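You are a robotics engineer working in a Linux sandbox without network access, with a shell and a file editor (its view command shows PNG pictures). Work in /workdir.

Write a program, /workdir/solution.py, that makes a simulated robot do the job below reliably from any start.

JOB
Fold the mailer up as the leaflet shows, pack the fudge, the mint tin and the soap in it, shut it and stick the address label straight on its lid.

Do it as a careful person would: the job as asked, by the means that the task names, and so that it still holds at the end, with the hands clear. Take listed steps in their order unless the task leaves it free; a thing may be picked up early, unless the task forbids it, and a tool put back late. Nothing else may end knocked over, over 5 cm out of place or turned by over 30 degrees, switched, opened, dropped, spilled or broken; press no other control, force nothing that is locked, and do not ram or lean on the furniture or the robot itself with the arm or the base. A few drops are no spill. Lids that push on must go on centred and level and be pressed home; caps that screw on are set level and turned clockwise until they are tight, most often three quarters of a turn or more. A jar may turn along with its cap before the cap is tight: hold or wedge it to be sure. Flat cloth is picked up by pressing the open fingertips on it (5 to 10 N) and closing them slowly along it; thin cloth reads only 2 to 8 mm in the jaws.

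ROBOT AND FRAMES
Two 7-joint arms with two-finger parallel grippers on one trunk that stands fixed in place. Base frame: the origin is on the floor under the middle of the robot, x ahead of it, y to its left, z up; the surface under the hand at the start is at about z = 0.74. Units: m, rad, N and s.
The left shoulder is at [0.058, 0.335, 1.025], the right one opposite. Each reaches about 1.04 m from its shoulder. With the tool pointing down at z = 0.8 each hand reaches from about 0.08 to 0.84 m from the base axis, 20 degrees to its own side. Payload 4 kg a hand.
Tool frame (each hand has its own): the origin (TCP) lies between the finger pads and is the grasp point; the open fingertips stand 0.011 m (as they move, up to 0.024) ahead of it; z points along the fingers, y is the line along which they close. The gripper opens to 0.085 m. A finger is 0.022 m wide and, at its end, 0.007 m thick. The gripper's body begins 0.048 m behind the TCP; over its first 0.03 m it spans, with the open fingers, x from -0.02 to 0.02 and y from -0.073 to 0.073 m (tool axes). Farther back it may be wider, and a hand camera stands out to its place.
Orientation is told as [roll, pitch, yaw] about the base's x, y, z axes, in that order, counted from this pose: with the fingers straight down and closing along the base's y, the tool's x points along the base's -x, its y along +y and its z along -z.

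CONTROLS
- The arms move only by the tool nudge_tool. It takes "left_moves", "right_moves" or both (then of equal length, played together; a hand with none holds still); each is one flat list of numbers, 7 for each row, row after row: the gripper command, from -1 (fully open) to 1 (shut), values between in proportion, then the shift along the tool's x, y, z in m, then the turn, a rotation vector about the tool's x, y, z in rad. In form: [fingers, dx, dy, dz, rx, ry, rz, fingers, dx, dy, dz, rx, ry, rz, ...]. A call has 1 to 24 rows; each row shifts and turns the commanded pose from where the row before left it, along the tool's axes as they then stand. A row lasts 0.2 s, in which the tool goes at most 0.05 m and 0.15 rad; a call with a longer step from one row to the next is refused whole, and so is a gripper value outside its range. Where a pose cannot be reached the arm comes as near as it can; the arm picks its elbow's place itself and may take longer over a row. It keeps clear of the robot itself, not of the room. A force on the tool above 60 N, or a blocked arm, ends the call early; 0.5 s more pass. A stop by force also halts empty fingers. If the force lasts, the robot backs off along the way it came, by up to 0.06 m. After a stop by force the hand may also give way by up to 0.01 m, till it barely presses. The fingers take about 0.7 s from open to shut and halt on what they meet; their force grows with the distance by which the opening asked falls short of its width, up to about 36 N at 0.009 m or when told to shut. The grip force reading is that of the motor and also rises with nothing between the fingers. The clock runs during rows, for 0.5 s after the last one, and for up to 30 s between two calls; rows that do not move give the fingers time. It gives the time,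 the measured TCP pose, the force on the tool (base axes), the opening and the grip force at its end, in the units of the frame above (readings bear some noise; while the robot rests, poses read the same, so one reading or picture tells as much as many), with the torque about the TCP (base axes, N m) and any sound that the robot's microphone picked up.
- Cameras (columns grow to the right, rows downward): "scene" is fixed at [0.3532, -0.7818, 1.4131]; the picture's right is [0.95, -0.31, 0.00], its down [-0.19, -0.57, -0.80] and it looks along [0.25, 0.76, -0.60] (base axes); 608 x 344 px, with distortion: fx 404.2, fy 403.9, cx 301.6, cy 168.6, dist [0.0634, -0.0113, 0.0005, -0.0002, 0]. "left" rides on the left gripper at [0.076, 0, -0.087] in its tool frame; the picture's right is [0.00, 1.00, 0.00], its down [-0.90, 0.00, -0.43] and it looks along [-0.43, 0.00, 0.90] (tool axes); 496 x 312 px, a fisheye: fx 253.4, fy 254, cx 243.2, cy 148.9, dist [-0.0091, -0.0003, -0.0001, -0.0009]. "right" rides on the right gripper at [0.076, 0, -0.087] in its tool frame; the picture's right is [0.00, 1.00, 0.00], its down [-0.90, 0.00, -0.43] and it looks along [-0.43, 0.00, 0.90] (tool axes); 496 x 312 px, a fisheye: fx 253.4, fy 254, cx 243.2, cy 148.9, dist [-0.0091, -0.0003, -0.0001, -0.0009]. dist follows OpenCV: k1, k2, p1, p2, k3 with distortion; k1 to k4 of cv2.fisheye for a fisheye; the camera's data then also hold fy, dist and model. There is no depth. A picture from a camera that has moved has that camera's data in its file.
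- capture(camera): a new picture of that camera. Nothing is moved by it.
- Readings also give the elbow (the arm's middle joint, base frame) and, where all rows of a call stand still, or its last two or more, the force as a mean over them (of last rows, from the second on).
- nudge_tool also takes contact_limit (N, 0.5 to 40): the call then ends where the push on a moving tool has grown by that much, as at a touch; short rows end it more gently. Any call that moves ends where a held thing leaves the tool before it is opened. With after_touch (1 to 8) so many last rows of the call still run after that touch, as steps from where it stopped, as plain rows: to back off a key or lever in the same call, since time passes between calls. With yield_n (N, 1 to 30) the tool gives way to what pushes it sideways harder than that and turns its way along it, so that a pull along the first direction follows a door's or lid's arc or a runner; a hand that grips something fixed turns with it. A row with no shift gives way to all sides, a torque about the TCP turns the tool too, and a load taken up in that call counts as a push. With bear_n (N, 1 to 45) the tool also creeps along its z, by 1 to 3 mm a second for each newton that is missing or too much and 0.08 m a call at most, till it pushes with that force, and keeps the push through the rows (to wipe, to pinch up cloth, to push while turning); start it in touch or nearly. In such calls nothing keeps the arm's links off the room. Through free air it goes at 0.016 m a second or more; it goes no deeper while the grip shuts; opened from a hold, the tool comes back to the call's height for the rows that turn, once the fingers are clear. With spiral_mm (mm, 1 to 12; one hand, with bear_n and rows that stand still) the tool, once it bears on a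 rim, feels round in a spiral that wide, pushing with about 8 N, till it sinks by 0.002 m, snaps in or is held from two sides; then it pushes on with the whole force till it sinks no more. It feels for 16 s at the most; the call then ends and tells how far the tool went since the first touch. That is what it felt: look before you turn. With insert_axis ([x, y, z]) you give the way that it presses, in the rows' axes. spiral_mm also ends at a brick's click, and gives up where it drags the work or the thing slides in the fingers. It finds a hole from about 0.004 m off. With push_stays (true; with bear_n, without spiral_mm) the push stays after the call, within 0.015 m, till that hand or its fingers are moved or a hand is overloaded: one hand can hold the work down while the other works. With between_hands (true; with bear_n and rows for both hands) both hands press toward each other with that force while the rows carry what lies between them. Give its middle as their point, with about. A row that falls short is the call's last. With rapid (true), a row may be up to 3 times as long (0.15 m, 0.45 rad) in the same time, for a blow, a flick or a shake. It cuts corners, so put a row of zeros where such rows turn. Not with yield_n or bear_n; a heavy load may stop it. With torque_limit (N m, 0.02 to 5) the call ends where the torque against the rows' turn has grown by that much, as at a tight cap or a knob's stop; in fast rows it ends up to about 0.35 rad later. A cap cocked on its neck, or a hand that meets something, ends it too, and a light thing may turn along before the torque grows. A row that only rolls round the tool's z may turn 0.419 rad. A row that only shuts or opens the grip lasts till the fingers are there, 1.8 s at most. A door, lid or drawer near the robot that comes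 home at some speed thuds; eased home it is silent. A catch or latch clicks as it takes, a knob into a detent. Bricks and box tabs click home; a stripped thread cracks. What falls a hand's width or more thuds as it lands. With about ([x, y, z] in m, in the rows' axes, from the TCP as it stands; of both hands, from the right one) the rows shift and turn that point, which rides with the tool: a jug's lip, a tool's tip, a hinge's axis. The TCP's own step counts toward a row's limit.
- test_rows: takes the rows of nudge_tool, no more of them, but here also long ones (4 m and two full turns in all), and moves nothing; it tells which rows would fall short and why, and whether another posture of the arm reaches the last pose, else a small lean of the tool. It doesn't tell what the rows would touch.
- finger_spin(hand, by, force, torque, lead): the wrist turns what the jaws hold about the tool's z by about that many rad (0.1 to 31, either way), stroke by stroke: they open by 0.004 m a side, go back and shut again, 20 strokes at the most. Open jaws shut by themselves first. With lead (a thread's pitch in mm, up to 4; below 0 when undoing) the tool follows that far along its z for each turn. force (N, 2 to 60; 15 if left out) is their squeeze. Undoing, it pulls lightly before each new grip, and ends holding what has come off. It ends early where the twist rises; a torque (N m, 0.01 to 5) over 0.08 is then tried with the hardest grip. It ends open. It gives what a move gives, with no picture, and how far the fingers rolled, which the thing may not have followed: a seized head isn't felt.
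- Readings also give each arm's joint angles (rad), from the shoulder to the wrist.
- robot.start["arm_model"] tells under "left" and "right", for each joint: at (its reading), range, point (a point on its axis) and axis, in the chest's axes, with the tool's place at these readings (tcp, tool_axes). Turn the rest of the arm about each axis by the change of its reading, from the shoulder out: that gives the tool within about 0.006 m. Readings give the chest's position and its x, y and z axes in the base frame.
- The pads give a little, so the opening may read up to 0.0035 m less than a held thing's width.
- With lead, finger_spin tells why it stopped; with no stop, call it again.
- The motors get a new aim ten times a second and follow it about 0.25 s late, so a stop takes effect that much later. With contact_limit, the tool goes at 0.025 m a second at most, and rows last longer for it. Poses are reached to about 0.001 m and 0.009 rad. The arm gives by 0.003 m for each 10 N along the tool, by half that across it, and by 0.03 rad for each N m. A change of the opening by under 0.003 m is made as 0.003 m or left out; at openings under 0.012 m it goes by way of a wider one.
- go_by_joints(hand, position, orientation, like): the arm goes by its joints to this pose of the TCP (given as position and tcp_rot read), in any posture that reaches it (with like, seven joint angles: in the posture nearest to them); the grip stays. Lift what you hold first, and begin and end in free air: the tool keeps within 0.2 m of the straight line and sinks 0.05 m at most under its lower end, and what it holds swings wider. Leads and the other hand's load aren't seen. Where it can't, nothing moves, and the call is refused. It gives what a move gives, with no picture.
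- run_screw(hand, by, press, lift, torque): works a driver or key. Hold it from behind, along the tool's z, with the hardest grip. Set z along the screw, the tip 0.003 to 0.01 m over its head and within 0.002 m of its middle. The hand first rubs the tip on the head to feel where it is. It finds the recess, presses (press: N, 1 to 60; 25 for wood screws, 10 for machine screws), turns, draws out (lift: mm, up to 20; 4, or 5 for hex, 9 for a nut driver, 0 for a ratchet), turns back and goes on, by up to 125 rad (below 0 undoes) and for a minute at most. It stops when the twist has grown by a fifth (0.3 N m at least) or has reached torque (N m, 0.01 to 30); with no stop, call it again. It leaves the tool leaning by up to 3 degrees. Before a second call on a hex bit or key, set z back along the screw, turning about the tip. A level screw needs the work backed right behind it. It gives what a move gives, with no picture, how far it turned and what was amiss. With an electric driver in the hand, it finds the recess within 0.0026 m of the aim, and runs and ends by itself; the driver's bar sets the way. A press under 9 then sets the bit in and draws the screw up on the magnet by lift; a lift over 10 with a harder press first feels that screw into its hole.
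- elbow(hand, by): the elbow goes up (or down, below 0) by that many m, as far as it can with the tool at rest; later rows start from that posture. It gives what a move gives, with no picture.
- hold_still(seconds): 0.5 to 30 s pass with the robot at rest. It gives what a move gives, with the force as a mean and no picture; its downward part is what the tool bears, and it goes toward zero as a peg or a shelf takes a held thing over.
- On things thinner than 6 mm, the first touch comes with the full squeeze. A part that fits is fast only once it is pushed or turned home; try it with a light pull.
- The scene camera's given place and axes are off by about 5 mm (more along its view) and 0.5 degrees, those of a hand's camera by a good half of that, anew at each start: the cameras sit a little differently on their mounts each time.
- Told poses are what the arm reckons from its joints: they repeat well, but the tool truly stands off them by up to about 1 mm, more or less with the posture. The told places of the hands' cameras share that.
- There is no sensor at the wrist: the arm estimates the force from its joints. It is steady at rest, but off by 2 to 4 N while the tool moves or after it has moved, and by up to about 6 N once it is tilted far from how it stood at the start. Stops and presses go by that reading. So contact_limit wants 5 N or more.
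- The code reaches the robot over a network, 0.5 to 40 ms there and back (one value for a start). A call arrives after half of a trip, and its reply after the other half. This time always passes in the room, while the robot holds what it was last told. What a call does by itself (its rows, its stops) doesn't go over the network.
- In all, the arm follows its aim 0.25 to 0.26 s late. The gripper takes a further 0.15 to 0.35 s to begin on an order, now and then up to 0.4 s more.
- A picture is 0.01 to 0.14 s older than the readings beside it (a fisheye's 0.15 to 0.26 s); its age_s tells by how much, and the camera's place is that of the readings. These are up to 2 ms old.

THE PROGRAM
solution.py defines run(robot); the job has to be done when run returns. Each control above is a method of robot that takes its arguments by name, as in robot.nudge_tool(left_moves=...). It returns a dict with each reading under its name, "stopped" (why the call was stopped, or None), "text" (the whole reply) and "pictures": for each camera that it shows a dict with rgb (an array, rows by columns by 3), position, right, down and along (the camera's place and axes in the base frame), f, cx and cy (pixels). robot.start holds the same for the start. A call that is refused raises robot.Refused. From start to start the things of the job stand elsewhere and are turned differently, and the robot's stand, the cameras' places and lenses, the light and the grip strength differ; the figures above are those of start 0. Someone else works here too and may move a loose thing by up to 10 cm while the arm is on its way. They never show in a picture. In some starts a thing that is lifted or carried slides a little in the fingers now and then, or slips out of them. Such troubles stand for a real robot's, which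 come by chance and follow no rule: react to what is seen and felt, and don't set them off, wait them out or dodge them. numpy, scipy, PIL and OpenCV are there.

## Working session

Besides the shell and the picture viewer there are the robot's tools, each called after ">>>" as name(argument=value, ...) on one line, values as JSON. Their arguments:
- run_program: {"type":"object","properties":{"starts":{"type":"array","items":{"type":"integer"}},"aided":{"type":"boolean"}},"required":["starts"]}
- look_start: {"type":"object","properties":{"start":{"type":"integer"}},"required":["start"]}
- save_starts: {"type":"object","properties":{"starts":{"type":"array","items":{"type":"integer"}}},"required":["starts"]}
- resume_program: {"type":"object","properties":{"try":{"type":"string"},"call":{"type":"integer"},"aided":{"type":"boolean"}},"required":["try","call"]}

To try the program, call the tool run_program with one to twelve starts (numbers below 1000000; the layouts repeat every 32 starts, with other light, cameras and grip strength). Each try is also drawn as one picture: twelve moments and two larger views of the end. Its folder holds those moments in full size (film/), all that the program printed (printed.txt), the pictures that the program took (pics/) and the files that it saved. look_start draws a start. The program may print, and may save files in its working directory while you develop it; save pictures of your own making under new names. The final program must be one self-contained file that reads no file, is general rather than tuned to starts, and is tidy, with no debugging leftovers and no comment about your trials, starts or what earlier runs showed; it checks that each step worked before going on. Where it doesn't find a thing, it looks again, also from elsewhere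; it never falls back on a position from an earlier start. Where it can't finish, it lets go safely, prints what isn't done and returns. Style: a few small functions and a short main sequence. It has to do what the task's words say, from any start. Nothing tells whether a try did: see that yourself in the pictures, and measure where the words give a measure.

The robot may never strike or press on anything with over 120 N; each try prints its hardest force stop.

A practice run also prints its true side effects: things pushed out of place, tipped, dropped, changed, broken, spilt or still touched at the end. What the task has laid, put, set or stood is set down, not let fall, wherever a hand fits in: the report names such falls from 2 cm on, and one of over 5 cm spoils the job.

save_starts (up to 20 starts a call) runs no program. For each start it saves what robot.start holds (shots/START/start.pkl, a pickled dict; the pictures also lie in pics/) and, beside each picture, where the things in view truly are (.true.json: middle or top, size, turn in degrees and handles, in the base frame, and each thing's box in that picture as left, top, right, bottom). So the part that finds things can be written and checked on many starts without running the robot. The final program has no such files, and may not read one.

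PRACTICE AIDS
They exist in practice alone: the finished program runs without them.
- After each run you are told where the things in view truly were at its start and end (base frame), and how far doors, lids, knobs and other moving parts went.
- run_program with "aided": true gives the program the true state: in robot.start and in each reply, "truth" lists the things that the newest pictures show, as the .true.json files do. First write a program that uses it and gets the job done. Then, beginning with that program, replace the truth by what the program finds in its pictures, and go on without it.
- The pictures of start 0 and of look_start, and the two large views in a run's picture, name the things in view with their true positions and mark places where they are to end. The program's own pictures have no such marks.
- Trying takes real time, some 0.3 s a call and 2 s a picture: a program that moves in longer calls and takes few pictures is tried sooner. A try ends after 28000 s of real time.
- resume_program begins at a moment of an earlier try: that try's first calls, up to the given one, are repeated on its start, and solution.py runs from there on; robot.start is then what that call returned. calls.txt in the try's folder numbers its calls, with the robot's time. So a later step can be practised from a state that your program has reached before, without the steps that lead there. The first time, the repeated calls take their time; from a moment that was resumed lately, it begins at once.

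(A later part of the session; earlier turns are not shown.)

```bash
cd /workdir && cat src/5_fold.py src/6_pack.py
```

```text
# ---------------------------------------------------------------- folding the tray

SET = 8  # seconds for which a crease is held bent past its angle, since card springs back
WALLS = ('wall', FRONT), ('wall', BACK)
EARS = [('ear', side, end) for side in HANDS for end in (FRONT, BACK)]


def hold(bot, hand, pose, opening, push=0.012):
    """Press on the card that the fingertips touch at this pose."""
    bot.go(hand, opening, up(pose, 0.1), up(pose, 0.012))
    bot.go(hand, up(pose, -push), step=0.006)


def let_go(bot, hand):
    """Open, if shut on card, and draw the hand back along its fingers."""
    if 0.001 < bot.read(hand, 'opening') < 0.025:
        bot.go(hand, 0.04)
    bot.go(hand, back(bot.aim[hand], 0.1))


def lift_edge(bot, hand, hinge, along, length, spin, push):
    """Bend a flat panel up by rubbing a fingertip up its edge."""
    def at(a, r):
        half = 0.011 if spin % 180 == 0 else 0.0075
        return hinge @ tip(r * cos(a) + half, along, r * sin(a) - 0.0022, spin - 90)

    start = at(0, length + 0.008)
    bot.go(hand, SHUT, up(start, 0.1), up(start, 0.01))
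    bot.go(hand, start, step=0.004)
    arc = np.degrees(np.r_[0, 0, np.arange(0.01, length * 1.5, 0.015)] / length)
    bot.go(hand, at(0, length), *[at(a, length - np.interp(a, [20, 70], [push, 0.004])) for a in (*arc, 90)])
    bot.go(hand, at(75, length), at(60, length + 0.02))


def push_over(bot, hand, at, radius, way_in, angle):
    """Get a fingertip under a lifted panel and push it over. at(d, z) is d outside the hinge and z high."""
    def arc(start, stop):
        return [at(radius * cos(a), radius * sin(a) + 0.002) for a in np.linspace(start, stop, 6)]

    bot.go(hand, up(at(*way_in[0]), 0.06), at(*way_in[0]))
    bot.go(hand, *[at(*p) for p in way_in[1:]], at(0, radius + 0.002), step=0.015)
    bot.go(hand, *arc(100, angle))
    bot.wait(SET)
    bot.go(hand, *arc(angle - 12, 80), at(0.02, 0.11))


def raise_front(bot):
    box = bot.box
    hold(bot, LEFT, box @ tip(0.031, 0.04, 0.0075, 0, -32, 6), SHUT, 0.017)
    if bot.mailer.get(('wall', FRONT), 0) < 25:
        lift_edge(bot, RIGHT, box @ wall_hinge(FRONT), 0.025, 0.068, 180, 0.014)
    push_over(bot, RIGHT, lambda d, z: box @ tip(0.04, -0.07 - d, z, 0, 10), 0.05,
              [(0.085, 0.008), (0.065, 0.008), (0.05, 0.018), (0.03, 0.036)], 141)
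    let_go(bot, LEFT)
    bot.mailer['wall', FRONT] = 80
    bot.look(('wall', FRONT))
    return bot.mailer['wall', FRONT] > 68


def lift_ear(bot):
    """Bend the left back ear up a little, as a handle for the back wall."""
    box, ear = bot.box, ('ear', LEFT, BACK)
    way = [box @ tip(-0.22, 0, 0.2, 90), box @ tip(-0.17, 0.088, 0.12, 180)]
    bot.go(LEFT, SHUT, *way)
    hold(bot, RIGHT, box @ tip(0, 0.088, 0.0055, 0, 25), SHUT)
    lift_edge(bot, LEFT, box @ ear_hinge(LEFT, BACK, 0), -0.029, 0.053, 90, 0.007)
    bot.go(LEFT, *way[::-1])
    let_go(bot, RIGHT)
    bot.mailer[ear] = 40
    bot.look(('wall', FRONT), ear)
    return bot.mailer[ear] > 25


def raise_back(bot):
    """Pinch the lifted ear and swing the back wall, and the lid with it, up and over."""
    def at(a):
        ear = ear_hinge(LEFT, BACK, a) @ fold(np.interp(a, [0, 80, 100, 147], [45, 0, -3, -18]))
        return back(box @ ear @ shift(0.016, -0.038) @ turn('z', -22) @ fold(90) @ turn('z', -90), tip_ahead(SHUT))

    box, now = bot.box, bot.mailer.get(('wall', BACK), 0)
    clear = box @ tip(-0.24, 0, 0.2, 90, -20)
    bot.go(LEFT, 0.025, clear, back(at(now), 0.06))
    bot.go(LEFT, at(now), step=0.015)
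    bot.go(LEFT, SHUT)
    bot.go(LEFT, *map(at, np.linspace(now, 146, 19)[1:]))
    bot.wait(SET)
    bot.go(LEFT, *map(at, np.linspace(134, 82, 9)))
    bot.go(LEFT, 0.04)
    bot.go(LEFT, back(at(82), 0.06), clear)
    bot.mailer.update({('wall', BACK): 80, ('ear', LEFT, BACK): 5})
    bot.look(*WALLS, ('ear', LEFT, BACK))
    return bot.mailer['wall', BACK] > 68


def fold_ears(bot, side):
    """Sweep the two ears of one side inward, while the other hand holds the base."""
    def at(end, a, r=0.042):
        x, y, _ = point(ear_hinge(side, end, 85) @ fold(a), r, 0, -0.009)
        heading = turn('z', -side * end * np.interp(a, [0, 150], [-15, 25]))
        spin = -side * np.interp(a, [0, 60], [20, 0]) * (end == BACK)
        return box @ shift(x, y, np.interp(a, [0, 90], [0.012, 0.02])) @ heading @ tip(0, 0, 0, spin, side * (47 + 5 * end))

    box, ears = bot.box, [('ear', side, FRONT), ('ear', side, BACK)]
    hold(bot, -side, box @ tip(0.04 if side == LEFT else -0.025, -0.005, 0.005, 0, 0, -12, 0.04), 0.04)
    for ear in ears:
        if bot.mailer.get(ear, 0) < 70:
            start = at(ear[2], -45, 0.05)
            bot.go(side, SHUT, up(back(start, 0.08), 0.04))
            bot.go(side, start, start, *[at(ear[2], a) for a in range(-20, 161, 10)])
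            bot.wait(SET)
            bot.go(side, *[at(ear[2], a) for a in range(130, 69, -20)], back(at(ear[2], 70), 0.12))
            bot.mailer[ear] = 90
    bot.park(side)
    bot.go(-side, up(bot.aim[-side], 0.12))
    bot.look(*WALLS, *ears)
    return all(bot.mailer[ear] > 70 for ear in ears)


def pull_upright(bot, end):
    """Pull a wall that leans out upright by its left ear."""
    def at(a):
        return (bot.box @ wall_hinge(end) @ fold(a - 90) @ inv(wall_hinge(end))
                @ tip(-0.095, end * 0.022, 0.04, 0, 0, -15 if end == BACK else 10))

    now = bot.mailer['wall', end]
    bot.go(LEFT, 0.04, back(at(now), 0.08), back(at(now), 0.05), back(at(now), 0.05), at(now))
    bot.go(LEFT, SHUT)
    bot.go(LEFT, *map(at, np.linspace(now, 94, 6)))
    bot.wait(1)
    bot.go(LEFT, 0.04)
    bot.go(LEFT, back(at(94), 0.08))
    bot.mailer['wall', end] = 82
    bot.look(*WALLS, *EARS)
    return bot.mailer['wall', end] > 76


def clamp(bot, side):
    """Hold the mailer by what stands on one side: its finished wall, or its two ears, which are pressed down."""
    def at(z, y=0.008):
        return bot.box @ tip(side * 0.095, y, z, 0, 0, -25)

    bot.go(side, 0.04, at(0.13, -0.02), at(0.09, -0.01), at(0.09, -0.01), at(0.022))
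    bot.go(side, SHUT)
    if bot.mailer.get(('top', side)) == 90:
        bot.go(side, at(0.018), step=0.005)
    else:
        bot.go(side, at(-0.012), step=0.005)
        bot.go(side, up(bot.aim[side], point(bot.pose(side) - bot.aim[side])[2] + 0.002), step=0.005)


def bend_inner(bot, side):
    """Crease a side's inner wall so that it stands up."""
    box, inner = bot.box, ('inner', side)
    if bot.mailer.get(inner, 0) < 25:
        lift_edge(bot, side, box @ side_hinge(side) @ shift(0.0759), 0, 0.0653, 90 * side, 0.007)
    push_over(bot, side, lambda d, z: box @ tip(side * (0.1817 + d), 0, z, 0, side * 15), 0.04,
              [(0.075, 0.015), (0.06, 0.015), (0.045, 0.022), (0.025, 0.036)], 170)
    bot.mailer[inner] = 90
    bot.look(inner, hands=[side])
    return bot.mailer[inner] > 65


def lift_outer(bot, side):
    """Lift a side's outer wall by the inner one, far enough for a finger to get under it."""
    def at(outer, inner, r=0.042):
        x, _, z = point(side_hinge(side) @ fold(outer) @ shift(0.0759) @ fold(inner), r)
        return bot.box @ tip(x, -0.01, z, 0, -side * (outer + inner - 90))

    bot.go(side, 0.05, at(0, 90, 0.092), at(0, 90, 0.092), at(0, 90))
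    bot.go(side, SHUT)
    bot.go(side, *[at(a, 90 - 0.58 * a) for a in range(4, 49, 4)])
    bot.go(side, 0.045)
    bot.go(side, bot.box @ tip(side * 0.125, -0.01, 0.14))
    bot.mailer['outer', side] = 25
    bot.look(('outer', side), ('inner', side), hands=[side])
    return bot.mailer['outer', side] > 10


def roll_in(bot, side):
    """Raise the outer wall with one finger, roll the inner wall in with the other and press its tabs home."""
    def outside(x, z, opening, lean=0):
        y = np.interp(z, [0.02, 0.05], [0.012, 0]) * (lean == 0)
        return (box @ tip(side * (0.0995 + x), y, z, 0, side * lean, lean / 3 - 20, opening)
                @ shift(y=side * opening / 2))

    def under(a, opening):
        return outside(0.064 * cos(a), 0.06 * sin(a), opening, 60)

    def inside(x, z, opening=0.019):
        return box @ tip(side * x, 0.012, z, 0, -side * 4, -24, opening) @ shift(y=-side * opening / 2)

    box, bot.heard = bot.box, ''
    bot.go(side, OPEN, *[outside(x, z, OPEN, 60) for x, z in ((0.14, 0.11), (0.125, 0.013), (0.11, 0.013))])
    bot.go(side, under(13, OPEN), step=0.02)
    bot.go(side, *[under(a, OPEN) for a in range(20, 61, 10)])
    bot.go(side, 0.036, *[under(60, opening) for opening in (OPEN, 0.06, 0.036)])
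    bot.go(side, *[under(a, 0.036) for a in (70, 80, 90)])
    bot.go(side, *[outside(0, 0.05 + lean / 6000, 0.036, lean) for lean in range(55, -1, -5)])
    bot.go(side, outside(0, 0.04, 0.036), outside(0, 0.022, 0.036), step=0.008)
    bot.go(side, SHUT, *[outside(0, 0.022, opening) for opening in np.linspace(0.036, 0.009, 5)])
    bot.wait(4)
    bot.go(side, 0.019, inside(0.092, 0.02))
    for z in (0.02, 0.012, 0.008, 0.004, 0, -0.004, -0.008, -0.012):
        if bot.read(side, 'ft_force')[2] < 44:
            bot.go(side, inside(0.1, z))
    bot.go(side, inside(0.091, 0.02))
    bot.go(side, 0.04)
    bot.go(side, inside(0.075, 0.12, 0.04))
    bot.mailer.update({(crease, side): 90 for crease in ('outer', 'top', 'inner')})
    bot.look(('outer', side), hands=[side])
    return 'click' in bot.heard and bot.mailer['outer', side] > 80


def until(step, bot, *args, tries=3):
    """Repeat a step until its own check finds it done."""
    if not any(step(bot, *args) for _ in range(tries)):
        raise Failed(f"{step.__name__.replace('_', ' ')} did not work")
    mark(step.__name__ + str(args))  # DEV


def fold_side(bot, side):
    clamp(bot, -side)
    bot.look(*WALLS, hands=[side])
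    for step in (bend_inner, lift_outer, roll_in):
        until(step, bot, side)
    if side == RIGHT:
        bot.go(LEFT, up(PACKING_PLACE @ inv(bot.box) @ bot.aim[LEFT], 0.003), step=0.012)
        bot.mailer.update(x=point(PACKING_PLACE)[0], y=point(PACKING_PLACE)[1], yaw=-90)
    let_go(bot, -side)
    bot.look(*WALLS, ('outer', side))


def fold_tray(bot):
    for step in (raise_front, lift_ear, raise_back):
        until(step, bot)
    slide(bot, bot.place, *WALLS)
    for side in HANDS:
        until(fold_ears, bot, side)
    for end in (BACK, FRONT):
        until(pull_upright, bot, end)
    for side in HANDS:
        fold_side(bot, side)
        mark('side')  # DEV



# ---------------------------------------------------------------- packing

SLOTS = {'mint tin': shift(0, 0.007, CARD), 'soap': shift(0, 0.007, CARD + GOODS_HEIGHT),
         'fudge': shift(0, 0.004, CARD + 2 * GOODS_HEIGHT + 0.0047) @ turn('x', 10) @ turn('z', 90)}


def in_hand(bot, name):
    """The left hand's pose in the frame of the good that it holds level, as its camera sees it."""
    held = bot.aim[LEFT] @ inv(GRIPS[name])
    x, y, z = point(held)
    state = track(bot.views(LEFT), name, dict(x=x, y=y, z=z - TABLE, yaw=np.degrees(np.arctan2(held[1, 1], held[0, 1]))))
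    log('   in hand', name, state, point(held) * 1000)  # DEV
    if state['agreement'] < 0.3 and bot.read(LEFT, 'grip_force') < 1:
        bot.taken = {}
        raise Slipped(f'the {name} is not in the hand')
    if state['agreement'] < 0.7:
        return GRIPS[name]
    return inv(up(on_table(state['x'], state['y'], state['yaw'] - 90), state['z'])) @ bot.aim[LEFT]


def pack(bot, name):
    """Lay one of the goods on the stack in the mailer: the hand has no room to put them side by side."""
    make_room(bot, list(SLOTS)[list(SLOTS).index(name):])
    beside = bot.box @ shift(-0.27, -0.03, 0.019) @ turn('z', 90 * (name == 'fudge')) @ GRIPS[name]
    with contextlib.suppress(Slipped):
        pick(bot, name, grip)
        bot.go(LEFT, beside, up(beside, 0.075), step=0.025)
        bot.look(hands=[RIGHT])
        goal = SLOTS[name] @ in_hand(bot, name)
        over = [bot.box @ shift(0, -0.2 * z, z) @ goal for z in (0.1 - point(SLOTS[name])[2], 0.015)]
        bot.go(LEFT, *over, step=0.02)
        set_down(bot, bot.box @ goal, GOODS[name][1] + 0.007)
    bot.go(LEFT, back(bot.aim[LEFT], 0.12))
    seen = GRID[from_above(bot.views(LEFT), name, point(SLOTS[name])[2] + GOODS_HEIGHT)]
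    bot.go(LEFT, up(beside, 0.13))
    inside = abs((seen - point(bot.box)[:2]) @ bot.box[:2, :2]) < [0.09, 0.06]
    log('   inside', inside.all(1).sum(), len(seen))  # DEV
    return inside.all(1).sum() > 60


def pack_goods(bot):
    for name in SLOTS:
        until(pack, bot, name, tries=5)
```

```bash
cd /workdir && cat src/7_shut.py src/8_label.py src/9_main.py hook.py ev.py t4.py sh2.py off.py; cat lg2 mv
```

```text
# ---------------------------------------------------------------- shutting the lid

LID, FLAP, WINGS = ('lid',), ('flap',), [('wing', side) for side in HANDS]
LID_HINGE, LID_TOP = shift(0, 0.059, 0.07025), 0.0715


def fold_flap(bot):
    """Pinch the flap from the left and roll it forward."""
    def at(a):
        return box @ LID_HINGE @ shift(z=0.1147) @ turn('x', a) @ tip(-0.05, 0, 0.026, 90, -68)

    box, now = bot.box, bot.mailer.get(FLAP, 0)
    clear = box @ tip(-0.24, 0, 0.24, 90, -30)
    bot.go(LEFT, 0.04, clear, back(at(now), 0.08), back(at(now), 0.08), at(now))
    bot.go(LEFT, SHUT)
    bot.go(LEFT, *map(at, np.linspace(now, 105, 15)[1:]))
    bot.wait(SET)
    bot.go(LEFT, *map(at, range(96, 71, -8)))
    bot.go(LEFT, 0.04)
    bot.go(LEFT, back(at(72), 0.12), back(at(0), 0.12), clear)
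    bot.mailer[FLAP] = 62
    bot.look(LID, FLAP, hands=[LEFT])
    return bot.mailer[FLAP] > 50


def fold_wing(bot, side):
    """Sweep one of the lid's wings forward and in."""
    def at(a):
        x, y = 0.087 + 0.045 * cos(a) + 0.009 * sin(a), 0.059 - 0.045 * sin(a) + 0.011 * cos(a)
        return box @ shift(side * x, y, 0.125) @ turn('z', -side * np.interp(a, [0, 150], [-5, 40])) @ tip(lean_x=side * 60)

    box = bot.box
    bot.go(side, SHUT, back(at(-30), 0.08))
    bot.go(side, at(-30), *map(at, range(-30, 171, 10)))
    bot.wait(SET)
    bot.go(side, *map(at, range(130, 69, -20)), back(at(70), 0.1))
    bot.mailer['wing', side] = 90
    bot.look(LID, ('wing', side), hands=[side])
    return bot.mailer['wing', side] > 80


def clamp_front(bot):
    """Hold the mailer by its front wall, with the left hand."""
    pose = bot.box @ tip(-0.04, -0.059, 0.035, 90, -25)
    bot.go(LEFT, 0.03, back(pose, 0.12), back(pose, 0.06), back(pose, 0.06), pose)
    bot.go(LEFT, SHUT)
    bot.go(LEFT, up(pose, -0.004), step=0.005)


def shut_lid(bot):
    """Keep the flap tucked in between the open fingers while they swing the lid down, then press it home."""
    def on_flap(a):
        _, y, z = point(LID_HINGE @ shift(z=0.1147) @ turn('x', a), 0, CARD / 2, 0.04)
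        return box @ tip(-0.015, y + gap / 2 + 0.0075 * (a < 90), z, 90, opening=gap)

    def astride(a):
        lid, slope = min(a, 45), min(a, 45) + 38
        r = (gap - CARD / 2 * (sin(slope) + 1 / cos(lid))) / (cos(slope) + sin(slope) * sin(lid) / cos(lid))
        _, y, z = point(turn('x', lid) @ shift(z=0.1147) @ turn('x', 128), 0, CARD / 2, r)
        return box @ LID_HINGE @ turn('x', a - lid) @ tip(-0.015, y + gap / 2, z, 90, opening=gap)

    def on_lid(a):
        r, lean = np.interp(a, [70, 90], [0.06, 0.074]), np.interp(a, [70, 90], [-20, 3])
        return box @ tip(-0.015, 0.059 - r * sin(a), LID_TOP + r * cos(a), 90, 0, lean, gap) @ shift(y=gap / 2)

    box, gap = bot.box, 0.045
    rim_top = box @ tip(0.1, -0.005, 0.07, 90, 30, opening=0.06)
    bot.move({LEFT: [gap, up(bot.perch(LEFT), 0.03), up(on_flap(60), 0.04)],
              RIGHT: [0.06, box @ tip(0.24, -0.03, 0.2, 90, 10), back(rim_top, 0.055), up(rim_top, 0.01)]})
    bot.go(RIGHT, up(rim_top, -0.012), step=0.005)
    bot.go(LEFT, *map(on_flap, range(60, 101, 10)), astride(10))
    bot.go(LEFT, *map(astride, np.linspace(13, 70, 20)), step=0.01)
    bot.go(LEFT, *map(on_lid, np.linspace(75, 90, 7)), up(on_lid(90), -0.008), step=0.006)
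    bot.wait(SET)
    bot.move({LEFT: [up(on_lid(90), 0.1)], RIGHT: [back(rim_top, 0.1), box @ tip(0.24, -0.03, 0.2, 90, 10)]})
    bot.mailer.update({LID: 90, FLAP: 90})
    bot.look(LID)
    return bot.mailer[LID] > 84


def shut_mailer(bot):
    clamp(bot, RIGHT)
    bot.look(LID, hands=[LEFT])
    until(fold_flap, bot)
    until(fold_wing, bot, LEFT)
    let_go(bot, RIGHT)
    bot.look(LID, FLAP, *WINGS)
    clamp_front(bot)
    bot.look(LID, hands=[RIGHT])
    until(fold_wing, bot, RIGHT)
    let_go(bot, LEFT)
    bot.look(LID, FLAP, *WINGS)
    mark('wings')  # DEV
    until(shut_lid, bot, tries=1)


# ---------------------------------------------------------------- labelling

LABEL_PLACE = shift(0.02, 0.002)


def by_tab(roll, y=0, z=0, lean=40):
    """The right hand's pose on the label's front edge, in the label's frame."""
    return tip(0, y - 0.037, z, -90, roll, -lean)


def peel_label(bot):
    """Pinch the label's free edge and peel it off the feeder. Returns the hand's roll to the side."""
    for _ in range(4):
        state = locate(bot, 'label', RIGHT)
        state['yaw'] = wrap(state['yaw'], -180, 180)
        views = []
        for spin in (0, -90):
            bot.go(RIGHT, OPEN, on_table(state['x'], state['y']) @ turn('z', spin) @ tip(0, 0.07, FEEDER_HEIGHT + 0.1))
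            views += bot.views(RIGHT)
        state = best([track(views, 'label', state)], 0.7)
        log('   label', state, TR.get('address label'))  # DEV
        if state:
            label = up(on_table(**state), FEEDER_HEIGHT)
            roll = max((0, 10, -10, 20, -20, 30), key=lambda roll: min(stretch(RIGHT, label @ by_tab(roll)), 0.285))
            pose = label @ by_tab(roll)
            bot.go(RIGHT, 0.03, up(pose, 0.08), up(back(pose, 0.015), 0.03))
            bot.go(RIGHT, back(pose, 0.015), back(pose, 0.015), pose, step=0.01)
            bot.go(RIGHT, 0.016)
            bot.go(RIGHT, SHUT, pose @ shift(y=0.008), pose @ shift(y=0.008), SHUT)
            bot.taken = {RIGHT: pose}
            bot.go(RIGHT, *[label @ by_tab(roll, *p) for p in ((0.005, 0.015), (0.007, 0.03), (0.02, 0.06), (0.03, 0.11))], step=0.005)
            return roll
    raise Failed('the label is not seen')


def label_on_lid(bot, height=0.0):
    """The label's frame as the left hand sees it on the lid, in the frame of its place. None if it isn't there."""
    place = bot.box @ LABEL_PLACE
    bot.go(LEFT, OPEN, place @ tip(-0.07, 0.02, 0.17, 250, -10))
    x, y, _ = point(place)
    state = track(bot.views(LEFT), 'label', dict(x=x, y=y, yaw=bot.mailer['yaw'], z=LID_TOP + height - FEEDER_HEIGHT))
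    log('   on lid', state, point(place) * 1000, bot.mailer['yaw'], TR.get('address label'))  # DEV
    return inv(place) @ on_table(**state) if state['agreement'] > 0.5 else None


def stick_label(bot):
    """Set the hanging label's far edge on the lid, lower the rest, and press it before the fingers let go."""
    def lowered(a):
        return place @ by_tab(roll, 0.087 * (1 - cos(a)), 0.087 * sin(a), np.interp(a, [35, 65], [50, 40]))

    def press(y):
        pose = place @ tip(0, y, 0, 180, 0, 5, 0.04)
        bot.go(LEFT, 0.04, up(bot.aim[LEFT], 0.03), up(pose, 0.02), up(pose, 0.005))
        bot.go(LEFT, up(pose, -0.012), step=0.004)

    roll = peel_label(bot)
    bot.look(hands=[LEFT])
    place = up(bot.box @ LABEL_PLACE, LID_TOP)
    bot.go(RIGHT, place @ by_tab(roll, 0.05, 0.12), step=0.025)
    bot.go(RIGHT, *map(lowered, (65, 50, 35, 20, 7)), step=0.01)
    label_on_lid(bot, 0.004)
    press(0.02)
    bot.taken = {}
    bot.go(RIGHT, 0.012, lowered(7) @ shift(y=0.006))
    bot.go(RIGHT, place @ by_tab(roll, -0.03, 0.025, 50) @ shift(y=0.006), step=0.005)
    bot.go(RIGHT, place @ by_tab(roll, -0.05, 0.08), bot.perch(RIGHT))
    for y in (-0.01, -0.038, 0.038):
        press(y)
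    bot.go(LEFT, up(bot.aim[LEFT], 0.05))
    off = label_on_lid(bot)
    if off is None or norm(point(off)) > 0.012 or abs(off[1, 0]) > sin(4):
        raise Failed('the label does not lie straight on the lid')


# ---------------------------------------------------------------- the job

def withdraw(bot):
    """Put back what a hand still carries, let go of the mailer and take the hands clear."""
    for hand in HANDS:
        with contextlib.suppress(Failed, bot.robot.Refused):
            if hand in bot.taken:
                pose = bot.taken.pop(hand)
                bot.go(hand, up(bot.aim[hand], 0.08), up(pose, 0.1), pose, step=0.02)
                bot.go(hand, bot.opening[hand] + 0.025)
            let_go(bot, hand)
            bot.go(hand, shift(y=-hand * 0.1) @ bot.aim[hand], overview(hand))


def run(robot):
    bot = Bot(robot)
    steps = [lay_out, fold_tray, pack_goods, shut_mailer, stick_label]
    steps = globals().get('STEPS', lambda: steps)()  # DEV
    try:
        while steps:
            steps[0](bot)
            mark(steps[0].__name__)  # DEV
            del steps[0]
    except (Failed, robot.Refused) as why:
        log('FAILED', *[f'{f.name}:{f.lineno}' for f in traceback.extract_tb(sys.exc_info()[2])], why)  # DEV
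        print(f'Stopped: {why}. Not done:', ', '.join(step.__name__.replace('_', ' ') for step in steps))
    withdraw(bot)

# ======================================================== DEV
import sys, time, pickle, traceback
np.set_printoptions(precision=1, suppress=True, linewidth=200)
LOG = open('log.txt', 'w'); MOV = open('moves.txt', 'w'); SHOTS = []; TR = {}; SEEN = {}; CALLS = [0]
def short(v):
    if isinstance(v, dict): return '{' + ' '.join(f'{k}:{short(x)}' for k, x in v.items()) + '}'
    return f'{v:.4g}' if isinstance(v, float) else str(v)
def log(*a):
    for f in (LOG, MOV): print(*map(short, a), file=f, flush=True)
KEY = {'front wall': ('wall', -1), 'back wall': ('wall', 1), 'lid': ('lid',), 'tuck flap': ('flap',)}
for _s, _n in HANDS.items():
    KEY.update({f'{_n} front ear': ('ear', _s, -1), f'{_n} back ear': ('ear', _s, 1), f'{_n} outer wall': ('outer', _s), f'{_n} wall top': ('top', _s), f'{_n} inner wall': ('inner', _s), f'{_n} lid wing': ('wing', _s)})
def nm(k): return {('wall', -1): 'F', ('wall', 1): 'B', ('lid',): 'Lid', ('flap',): 'T'}.get(k) or 'L R'[k[1] + 1] + ('f b'[k[2] + 1] if len(k) > 2 else '') + k[0][0]
class Spy:
    def __init__(s, robot): s.r = robot; s.start = robot.start; s.Refused = robot.Refused; s.told = {}; s.t = 0
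    def __getattr__(s, name):
        def call(**k):
            r = getattr(s.r, name)(**k); CALLS[0] += 1; s.t = r.get('time_s', s.t)
            T = {t['name']: t for t in r.get('truth', [])}; TR.update(T)
            if name != 'capture': SEEN.clear()
            SEEN.update(T)
            f = sys._getframe(1); w = []
            while f and len(w) < 2:
                if f.f_code.co_name not in ('play', 'move', 'go', 'wait', 'views', '<lambda>', 'look2'): w.append(f'{f.f_code.co_name}:{f.f_lineno}')
                f = f.f_back
            if name == 'capture':
                SHOTS.append(dict(r['pictures'][k['camera']], truth=r.get('truth'), cam=k['camera'], t=s.t, call=CALLS[0], where=w[0])); return r
            o = f"{CALLS[0]} {'<'.join(w)} t{s.t:.0f}"
            for h, n in HANDS.items():
                if n + '_moves' in k or k.get('hand') == n:
                    o += f" {n[0]}:e" + ','.join(f'{v:.0f}' for v in (r[n + '_position'] - point(BOT.aim[h])) * 1000) + ' F' + ','.join(f'{v:.0f}' for v in r[n + '_ft_force']) + f" w{r[n + '_opening'] * 1000:.0f} g{r[n + '_grip_force']:.0f}"
                    o += ' J' + ','.join(f'{v:.1f}' for v in r[n + '_joint angles'])
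            if 'mailer' in T:
                m = T['mailer']; v = (*m['centre'][:2], m['yaw'], m['tilt'])
                if v != s.told.get('m'): o += f' | {v}'; s.told['m'] = v
            for n, t in T.items():
                if 'now' in t and abs(t['now'] - s.told.get(n, 0)) > 0.9: o += f" {nm(KEY[n[7:]])}={t['now']:.0f}"; s.told[n] = t['now']
            print(o, file=MOV, flush=True)
            for l in r['text'].split('\n'):
                if not l.startswith(('time_s', 'left_', 'right_', 'chest', 'left joints allow', 'right joints allow')): log(f'   >> {CALLS[0]}', w[0], l[:200])
            return r
        return call
_look = Bot.look
def look2(s, *creases, **k):
    try: return _look(s, *creases, **k)
    finally:
        m = s.mailer; o = f"  look {CALLS[0]} t{s.robot.t:.0f} ({m['x'] * 1000:.0f},{m['y'] * 1000:.0f},{wrap(m['yaw']):.1f}) q{m['agreement']:.2f}"
        if 'mailer' in SEEN: t = SEEN['mailer']; o += f" err {(m['x'] - t['centre'][0]) * 1000:.1f},{(m['y'] - t['centre'][1]) * 1000:.1f},{wrap(m['yaw'] - t['yaw']):.1f}"
        true = {KEY[n[7:]]: t['now'] for n, t in SEEN.items() if 'now' in t}
        log(o, *[f"{nm(c)}={m.get(c, 0):.0f}" + (f'/{true[c]:.0f}' if c in true else '') for c in creases])
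        for p in SHOTS[-len(k.get('hands', HANDS)):]: p.update(state=dict(m), creases=creases)
Bot.look = look2
_init = Bot.__init__
def init2(s, robot):
    global BOT
    BOT = s; _init(s, Spy(robot))
    if RESUME: s.__dict__.update(pickle.loads(RESUME)); CALLS[0] = s.calls
Bot.__init__ = init2
def mark(name):
    BOT.calls = CALLS[0]; log(f'== {name} call {CALLS[0]} t{BOT.robot.t:.0f}')
    pickle.dump({k: v for k, v in BOT.__dict__.items() if k not in ('robot', 'reading')}, open(f'state{CALLS[0]}.pkl', 'wb'))
_run = run
def run(robot):
    t0 = time.time()
    try: _run(robot)
    except Exception: log('EXC', *[f'{f.name}:{f.lineno}' for f in traceback.extract_tb(sys.exc_info()[2])], repr(sys.exc_info()[1]))
    finally: mark('end'); pickle.dump((SHOTS, BOT.mounts), open('shots2.pkl', 'wb')); log('real', time.time() - t0)
"""ev.py run : re-run track on all looks, from true state rounded"""
from sh2 import *
src=open('hook.py').read(); exec(src[src.index('KEY = '):src.index('class Spy')])
def truths(run):
    out={}; cur={}
    inv_={nm(k):k for k in KEY.values()}
    for l in open(sorted(glob.glob(f'/workdir/runs/{run}'))[-1]+'/moves.txt'):
        if not l[0].isdigit(): continue
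        m=re.search(r'\| \(([^)]*)\)',l)
        if m: a=list(map(float,m[1].split(','))); cur.update(x=a[0],y=a[1],yaw=a[2])
        for k,v in re.findall(r' ([A-Za-z]+)=(-?\d+)',l): cur[inv_[k]]=float(v)
        out[int(l.split()[0])]=dict(cur)
    return out
def one(run):
    S,M=shots(run); T=truths(run); i=0; E=[]; o=''
    while i<len(S):
        p=S[i]; g=[p]; i+=1
        if 'state' not in p: continue
        if i<len(S) and S[i]['call']==p['call']+1: g.append(S[i]); i+=1
        if p['call']<int(sys.argv[1]): continue
        seen={t['name']:t for q in g for t in q['truth']}
        if 'mailer' not in seen: continue
        t=dict(x=seen['mailer']['centre'][0],y=seen['mailer']['centre'][1],yaw=seen['mailer']['yaw'])
        t.update({KEY[n[7:]]:v['now'] for n,v in seen.items() if 'now' in v})
        st={**p['state'],**{k:(v+0.004 if k in('x','y') else v+2 if k=='yaw' else v-5 if k in p['creases'] else v) for k,v in t.items()}}
        r=track([V(q,M) for q in g],'mailer',st,p['creases'])
        e=[(r['x']-t['x'])*1000,(r['y']-t['y'])*1000,wrap(r['yaw']-t['yaw']),r['agreement']]; E.append(e)
        bad=[f"{nm(c)}={r[c]:.0f}/{t[c]:.0f}" for c in p['creases'] if c in t and abs(r[c]-t[c])>7]
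        if bad or max(map(abs,e[:2]))>2.5 or abs(e[2])>1.3 or e[3]<.88: o+=f"\n   {p['call']} {len(g)} {np.array(e)} {' '.join(bad)}"
    return f'{run} mean {np.mean(E,0)} sd {np.std(E,0)}'+o
if __name__=='__main__':
    import multiprocessing; cv2.setNumThreads(1)
    for o in multiprocessing.Pool(2).imap(one,sys.argv[2:]): print(o)
from sh2 import *
ims=[]
for r,c,n in eval(sys.argv[1]):
    S,M=shots(r if 'start' in str(r) else f'057_start{r}'); p=[p for p in S if p['call']<=c][-1]; v=V(p,M); s=v.sides(n)
    im=cv2.resize(p['rgb'],None,fx=2,fy=2); im[s>0]=255; im[s<0]=(0,0,90); ims.append(im)
grid(ims,3,scale=0.55)
"""sh2.py run idx... : overlay shots"""
from off import *
def shots(run):
    S,M=pickle.load(open(sorted(glob.glob(f'/workdir/runs/{run}'))[-1]+'/shots2.pkl','rb'))
    return S,M
def V(p,M): return View(LEFT if p['cam']=='left' else RIGHT,p,M)
if __name__=='__main__':
    ims=[]
    for a in sys.argv[1:]:
        if 'start' in a: S,M=shots(a); continue
        p=[p for p in S if p['call']<=int(a[1:])][-1] if a[0]=='c' else S[int(a)]; v=V(p,M)
        im=overlay(v,'mailer',p['state']) if 'state' in p else cv2.resize(p['rgb'],None,fx=2,fy=2,interpolation=cv2.INTER_CUBIC)
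        cv2.putText(im,f"{p['call']}{p['cam'][0]} {p['where']}",(3,26),0,1,(255,0,0),2); ims.append(im)
    grid(ims,min(len(ims),2 if len(ims)<=4 else 3),scale=0.7 if len(ims)<=4 else 0.55)
"""offline helpers"""
import glob,pickle,time,sys,builtins
builtins.log=lambda *a:None
from view import load,truth,save
exec(''.join(open(f).read() for f in sorted(glob.glob('/workdir/src/[0-9]_*.py'))))
np.set_printoptions(precision=2,suppress=True,linewidth=200)
def overlay(v,name,st,col=(255,0,0),im=None):
    im=cv2.resize(v.picture['rgb'],None,fx=ZOOM,fy=ZOOM,interpolation=cv2.INTER_CUBIC) if im is None else im
    m=v.draw(*rims(name,st)); im[(m>0)&(cv2.erode(m,np.ones((3,3)))==0)]=col
    return im
def grid(ims,n,f='v/a.png',scale=1):
    ims=list(ims)
    while len(ims)%n: ims.append(ims[0]*0)
    im=np.vstack([np.hstack(ims[i:i+n]) for i in range(0,len(ims),n)])
    if scale!=1: im=cv2.resize(im,None,fx=scale,fy=scale,interpolation=cv2.INTER_AREA)
    save('/workdir/'+f,im)
CAL={(k,h,i):s for k,s in (('offset',0.003),('tilt',0.4)) for h in HANDS for i in range(3)}
#!/bin/sh
cd /workdir; p=${1:-$(ls runs | tail -1 | cut -c1-3)}; for d in runs/$p*; do echo "#### $d"; cat $d/log.txt; tail -5 $d/printed.txt; done
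#!/bin/sh
# mv RUN from to : moves
awk -v a=$2 -v b=$3 '$1 ~ /^[0-9]+$/ {c=$1} c>=a && c<=b' /workdir/runs/$1/moves.txt | sed 's/ J[-0-9.,]*//g; s/<[a-z_<>]*:[0-9]*//; s/ t[0-9][0-9]*//; s/-0\([, ]\)/0\1/g' | awk 'NF>2' | cut -c1-170
```

```bash
cd /workdir && diff src_056/2_see.py src/2_see.py; ls runs | tail -20; cat runs/057_start75/log.txt | cut -c1-200
```

```text
4a5,9
> # Ranges of hue and saturation and the least brightness, in a picture balanced so that the table is grey.
> COLOURS = {'table': [((0, 360), (0, 0.13), 0.3), ((180, 240), (0, 0.45), 0.25)],
>            'mailer': [((36, 55), (0.62, 1), 0.5), ((12, 40), (0.86, 1), 0.15)],
>            'mint tin': [((80, 150), (0.22, 1), 0.2)], 'soap': [((248, 350), (0.19, 1), 0.25)],
>            'fudge': [((-10, 15), (0.45, 1), 0.25)], 'label': [((0, 60), (0.1, 0.45), 1.45)]}
23,29c28,32
<         rgb = cv2.resize(cv2.GaussianBlur(np.float32(picture['rgb']) / 255, (0, 0), 0.6), None, fx=ZOOM, fy=ZOOM)
<         self.hue, self.sat, self.light = cv2.split(cv2.cvtColor(rgb, cv2.COLOR_RGB2HSV))
<         blue = self.tinted('table') & (self.sat > 0.12) & (self.light > 0.25)
<         self.light /= np.median(self.light[blue]) if blue.any() else 0.6
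< 
<     def tinted(self, name):
<         return wrap(self.hue, HUES[name][0]) < HUES[name][1]
---
>         rgb = cv2.resize(cv2.GaussianBlur(np.float32(picture['rgb']), (0, 0), 0.6), None, fx=ZOOM, fy=ZOOM)
>         r, g, b = cv2.split(rgb)
>         blue = (b > np.maximum(1.08 * r, g)) & (b > 40) & (b < 2.5 * r)
>         table = np.median(rgb[blue], 0) if blue.any() else 150
>         self.hue, self.sat, self.light = cv2.split(cv2.cvtColor(rgb / table, cv2.COLOR_RGB2HSV))
32,38c35,36
<         if name == 'label':
<             return (self.sat < 0.25) & (self.light > 1.15) & ~self.mask('table')
<         if name == 'mailer':
<             yellow = self.tinted(name) & (self.light > 0.3) & (self.sat > 0.4)
<             rich = self.sat / np.percentile(self.sat[yellow], 75) if yellow.any() else 0
<             return yellow & (rich > 0.72) | self.tinted('shaded card') & (self.light > 0.3) & (rich > 0.9)
<         return self.tinted(name) & (self.light > 0.3) & (self.sat > (0.35 if name == 'fudge' else 0.14))
---
>         return np.any([(wrap(self.hue, hue[0]) <= hue[1]) & (sat[0] <= self.sat) & (self.sat <= sat[1]) & (self.light > light)
>                        for hue, sat, light in COLOURS[name]], 0)
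41,44c39,41
<         """+1 where the picture shows the thing, -1 where it shows something behind it, 0 where it can't tell."""
<         finger_pad = self.tinted('mailer') & (self.light < 0.6)
<         clear = (self.light > 0.35) & (self.sat > 0.14) & ~finger_pad if name != 'label' else True
<         return np.where(self.mask(name), 1, -np.int8(clear))
---
>         """+1 where the picture shows the thing, -1 where it shows what lies behind it, 0 where it can't tell."""
>         thing = cv2.morphologyEx(np.uint8(self.mask(name)), cv2.MORPH_CLOSE, np.ones((5, 5)))
>         return np.where(thing, 1, -1 if name == 'label' else -np.int8(self.mask('table')))
85c82
<     visible = [np.minimum(a, b) < 2 * ZOOM for a, b in near]
---
>     visible = [distance_to((side == 0) & (a + b > 6 * ZOOM)) > abs(a - b) for side, (a, b) in zip(sides, near)]
052_start29
052_start3
052_start6
053_start27
053_start29
053_start6
054_start6
055_start27
055_start29
055_start6
056_start6
057_start64
057_start65
057_start67
057_start75
057_start83
057_start86
057_start88
057_start95
058_start64
   best [0.23]
   calibrate 0.9085 [ 2.8 -2.2 -3.2  2.3  0.2 -0.4 -0.3 -0.1  0.1  0.1  0.   0.2]
   plan [ 456.   788.   670.  -214.5  160.5]
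   goods {mint tin:{x:0.7149 y:0.5813 yaw:-94.97 agreement:1} soap:{x:0.5909 y:0.5673 yaw:-183.4 agreement:1} fudge:{x:0.8228 y:0.4537 yaw:-112.4 agreement:1}}
   goods {mint tin:{x:0.7148 y:0.581 yaw:-95.05 agreement:1} soap:{x:0.5917 y:0.5669 yaw:-182.9 agreement:1} fudge:{x:0.5976 y:0.7023 yaw:-112 agreement:1}}
== room call 46 t76
  look 50 t81 (581,175,-59.3) q0.92 err -1.7,2.1,-0.3
  look 58 t92 (550,149,-57.2) q0.92 err -1.9,1.8,-0.2
  look 66 t103 (562,158,-76.2) q0.96 err -1.1,1.1,-0.2
  look 74 t113 (542,161,-79.6) q0.94 err -3.2,1.4,0.4
  look 82 t122 (538,160,-80.8) q0.95 err -4.2,1.3,0.2
== lay_out call 82 t122
  look 98 t157 (544,166,-81.5) q0.95 err -1.4,2.0,-0.5 F=78
== raise_front() call 98 t157
  look 112 t184 (545,166,-81.4) q0.94 err -1.5,2.7,-0.4 F=77 Lbe=41/41
== lift_ear() call 112 t184
  look 125 t219 (540,167,-83.1) q0.94 err -0.5,1.3,-0.1 F=78 B=81 Lbe=2/2
== raise_back() call 125 t219
  look 133 t230 (520,161,-82.5) q0.98 err -1.5,1.0,0.5 F=78 B=79
   >> 145 fold_ears:744 stopped in row 3 (right hand): the held thing left the tool; the commanded pose is now the measured one
  look 150 t278 (522,161,-83.0) q0.99 err -1.2,1.1,-0.0 F=68 B=68 Lfe=90/92 Lbe=91/86
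== fold_ears(-1,) call 150 t278
   >> 162 fold_ears:744 stopped in row 3 (left hand): the held thing left the tool; the commanded pose is now the measured one
  look 167 t328 (522,161,-82.9) q0.98 err -1.2,1.3,0.1 F=69 B=70 Rfe=90/90 Rbe=95
== fold_ears(1,) call 167 t328
  look 177 t343 (522,161,-81.9) q0.98 err -0.9,1.0,0.1 F=69 B=83 Lfe=90/92 Lbe=96/86 Rfe=91/90 Rbe=96
== pull_upright(1,) call 177 t343
  look 187 t358 (521,160,-82.8) q0.99 err -1.0,1.3,0.2 F=80 B=81 Lfe=90/89 Lbe=96/86 Rfe=91/90 Rbe=97
== pull_upright(-1,) call 187 t358
  look 194 t370 (523,160,-81.7) q0.99 err 0.2,-0.0,0.3 F=85/81 B=93/92
  look 206 t397 (524,161,-81.6) q0.99 err 0.4,0.8,0.4 Li=96
== bend_inner(-1,) call 206 t397
   best [0.48]
  look 214 t411 (525,165,-81.3) q0.91 err 1.1,5.1,1.7 Lo=21 Li=84
== lift_outer(-1,) call 214 t411
   >> 221 roll_in:829 stopped in row 3 (left hand): the held thing left the tool; the commanded pose is now the measured one
   best [0.31]
   best [0.84, 0.86]
  look 239 t449 (527,167,-82.2) q0.86 err 2.0,5.4,0.8 Lo=54
   best [0.27]
   best [0.87, 0.86]
  look 263 t483 (526,173,-82.5) q0.87 err 0.6,11.0,0.5 Lo=59
   >> 270 roll_in:829 stopped in row 5 (left hand): the held thing left the tool; the commanded pose is now the measured one
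   >> 280 roll_in:835 heard: click, click
  look 288 t521 (529,162,-82.9) q0.96 err 3.2,0.7,0.1 Lo=101
== roll_in(-1,) call 288 t521
   best [0.15]
  look 294 t527 (526,162,-83.3) q0.91 err 1.4,1.3,-0.3 F=90 B=91 Lo=91/90
== side call 294 t527
   best [0.36]
  look 300 t537 (527,163,-84.4) q0.90 err 1.6,1.7,-0.4 F=90/88 B=91/91
  look 312 t566 (527,164,-84.4) q0.96 err 1.3,3.2,-1.4 Ri=93
== bend_inner(1,) call 312 t566
  look 320 t581 (528,164,-84.2) q0.97 err 1.7,2.1,-1.2 Ro=17 Ri=87
== lift_outer(1,) call 320 t581
   >> 336 roll_in:835 heard: click, click
  look 344 t618 (527,164,-84.5) q0.95 err 2.1,3.3,-0.5 Ro=91
== roll_in(1,) call 344 t618
  look 351 t627 (530,20,-89.4) q0.97 err 3.5,1.5,-0.4 F=95 B=92 Ro=93/90
== side call 351 t627
== fold_tray call 351 t627
   goods {mint tin:{x:0.7145 y:0.581 yaw:-95.63 agreement:1} soap:{x:0.591 y:0.5671 yaw:-182.2 agreement:1} fudge:{x:0.5971 y:0.7026 yaw:-111.9 agreement:1}}
   best [0.8]
  look 371 t653 (532,20,-90.4) q1.00 err 4.8,2.4,-1.4
   in hand mint tin {x:0.4926 y:0.2894 z:0.09399 yaw:-4.133 agreement:0.5273} [497.8 289.2 834. ]
   inside 202 622
== pack('mint tin',) call 380 t667
   goods {soap:{x:0.5919 y:0.5672 yaw:-181.9 agreement:1} fudge:{x:0.598 y:0.7029 yaw:-112 agreement:1}}
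   best [0.0]
  look 409 t703 (531,20,-90.0) q1.00 err 4.2,1.9,-1.0
   in hand soap {x:0.5031 y:0.2915 z:0.094 yaw:-1.17 agreement:0.8846} [503.5 290.5 834. ]
   inside 173 213
== pack('soap',) call 418 t716
   goods {fudge:{x:0.5974 y:0.7027 yaw:-111.5 agreement:1}}
  look 438 t742 (531,20,-90.2) q0.99 err 4.5,2.1,-1.2
   in hand fudge {x:0.4998 y:0.2902 z:0.09396 yaw:89.51 agreement:0.8681} [501.4 289.9 834. ]
   inside 348 348
== pack('fudge',) call 447 t756
== pack_goods call 447 t756
  look 453 t766 (533,22,-90.3) q0.97 err 2.1,0.6,-0.3 Lid=-2/-1
  look 463 t795 (534,21,-90.5) q0.94 err 3.0,0.1,0.5 Lid=-0/0 T=54/61
== fold_flap() call 463 t795
  look 470 t819 (534,21,-90.4) q0.97 err 2.2,1.3,0.6 Lid=-2/-1 Lw=90
== fold_wing(-1,) call 470 t819
  look 476 t827 (534,21,-90.4) q0.95 err 3.1,1.0,0.6 Lid=-3 T=54/61 Lw=106/94 Rw=-1/0
   best [0.24]
   best [0.78, 0.79]
  look 482 t837 (534,22,-90.5) q0.79 err 1.4,2.3,0.5 Lid=-3/-1
   best [0.71]
   best [0.81, 0.81]
  look 489 t861 (536,25,-89.9) q0.81 err 2.3,3.9,0.1 Lid=-3/-1 Rw=89
== fold_wing(1,) call 489 t861
   best [0.89, 0.9, 0.89]
  look 495 t870 (538,23,-91.7) q0.90 err 2.1,0.7,0.3 Lid=-3 T=55/61 Lw=104/88 Rw=102/95
== wings call 495 t870
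   >> 503 shut_lid:996 stopped in row 3 (left hand): the held thing left the tool; the commanded pose is now the measured one
  look 509 t919 (537,24,-91.4) q0.95 err 0.7,2.4,0.6 Lid=92
== shut_lid() call 509 t919
== shut_mailer call 509 t919
   label {x:0.62 y:-0.2782 yaw:-108.9 agreement:0.9483} {name:address label centre:[0.621, -0.279, 0.816] size:[0.076, 0.1, 0.0] yaw:-108 tilt:0 foot_top_z:[0.815, 0.816]}
  look 526 t948 (537,23,-90.9) q0.98 err 0.9,0.6,1.1
   on lid {x:0.536 y:0.005353 yaw:-92.22 z:-0.0003 agreement:0.8152} [538.6   2.6 740. ] -90.94 {name:address label centre:[0.536, 0.001, 0.81] size:[0.076, 0.1, 0.0] yaw:-91 tilt:2 foot_top_z:[0.808,
   >> 538 press:1070 stopped in row 4 (left hand): the held thing left the tool; the commanded pose is now the measured one
   >> 541 press:1070 stopped in row 4 (left hand): the held thing left the tool; the commanded pose is now the measured one
   >> 544 press:1070 stopped in row 3 (left hand): the held thing left the tool; the commanded pose is now the measured one
   on lid {x:0.5378 y:0.001436 yaw:-93.11 z:-0.0043 agreement:1} [538.6   2.6 740. ] -90.94 {name:address label centre:[0.537, 0.0, 0.81] size:[0.076, 0.1, 0.0] yaw:-92 tilt:2 foot_top_z:[0.809, 0.812
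== stick_label call 550 t997
== end call 556 t1012
real 1581
```

```bash
cd /workdir && python3 t4.py "(86,437,'mailer'),(75,60,'mailer'),(64,300,'mailer'),(83,440,'mailer'),(88,200,'mailer'),(95,150,'mailer')"
```

```text
(no output)
```

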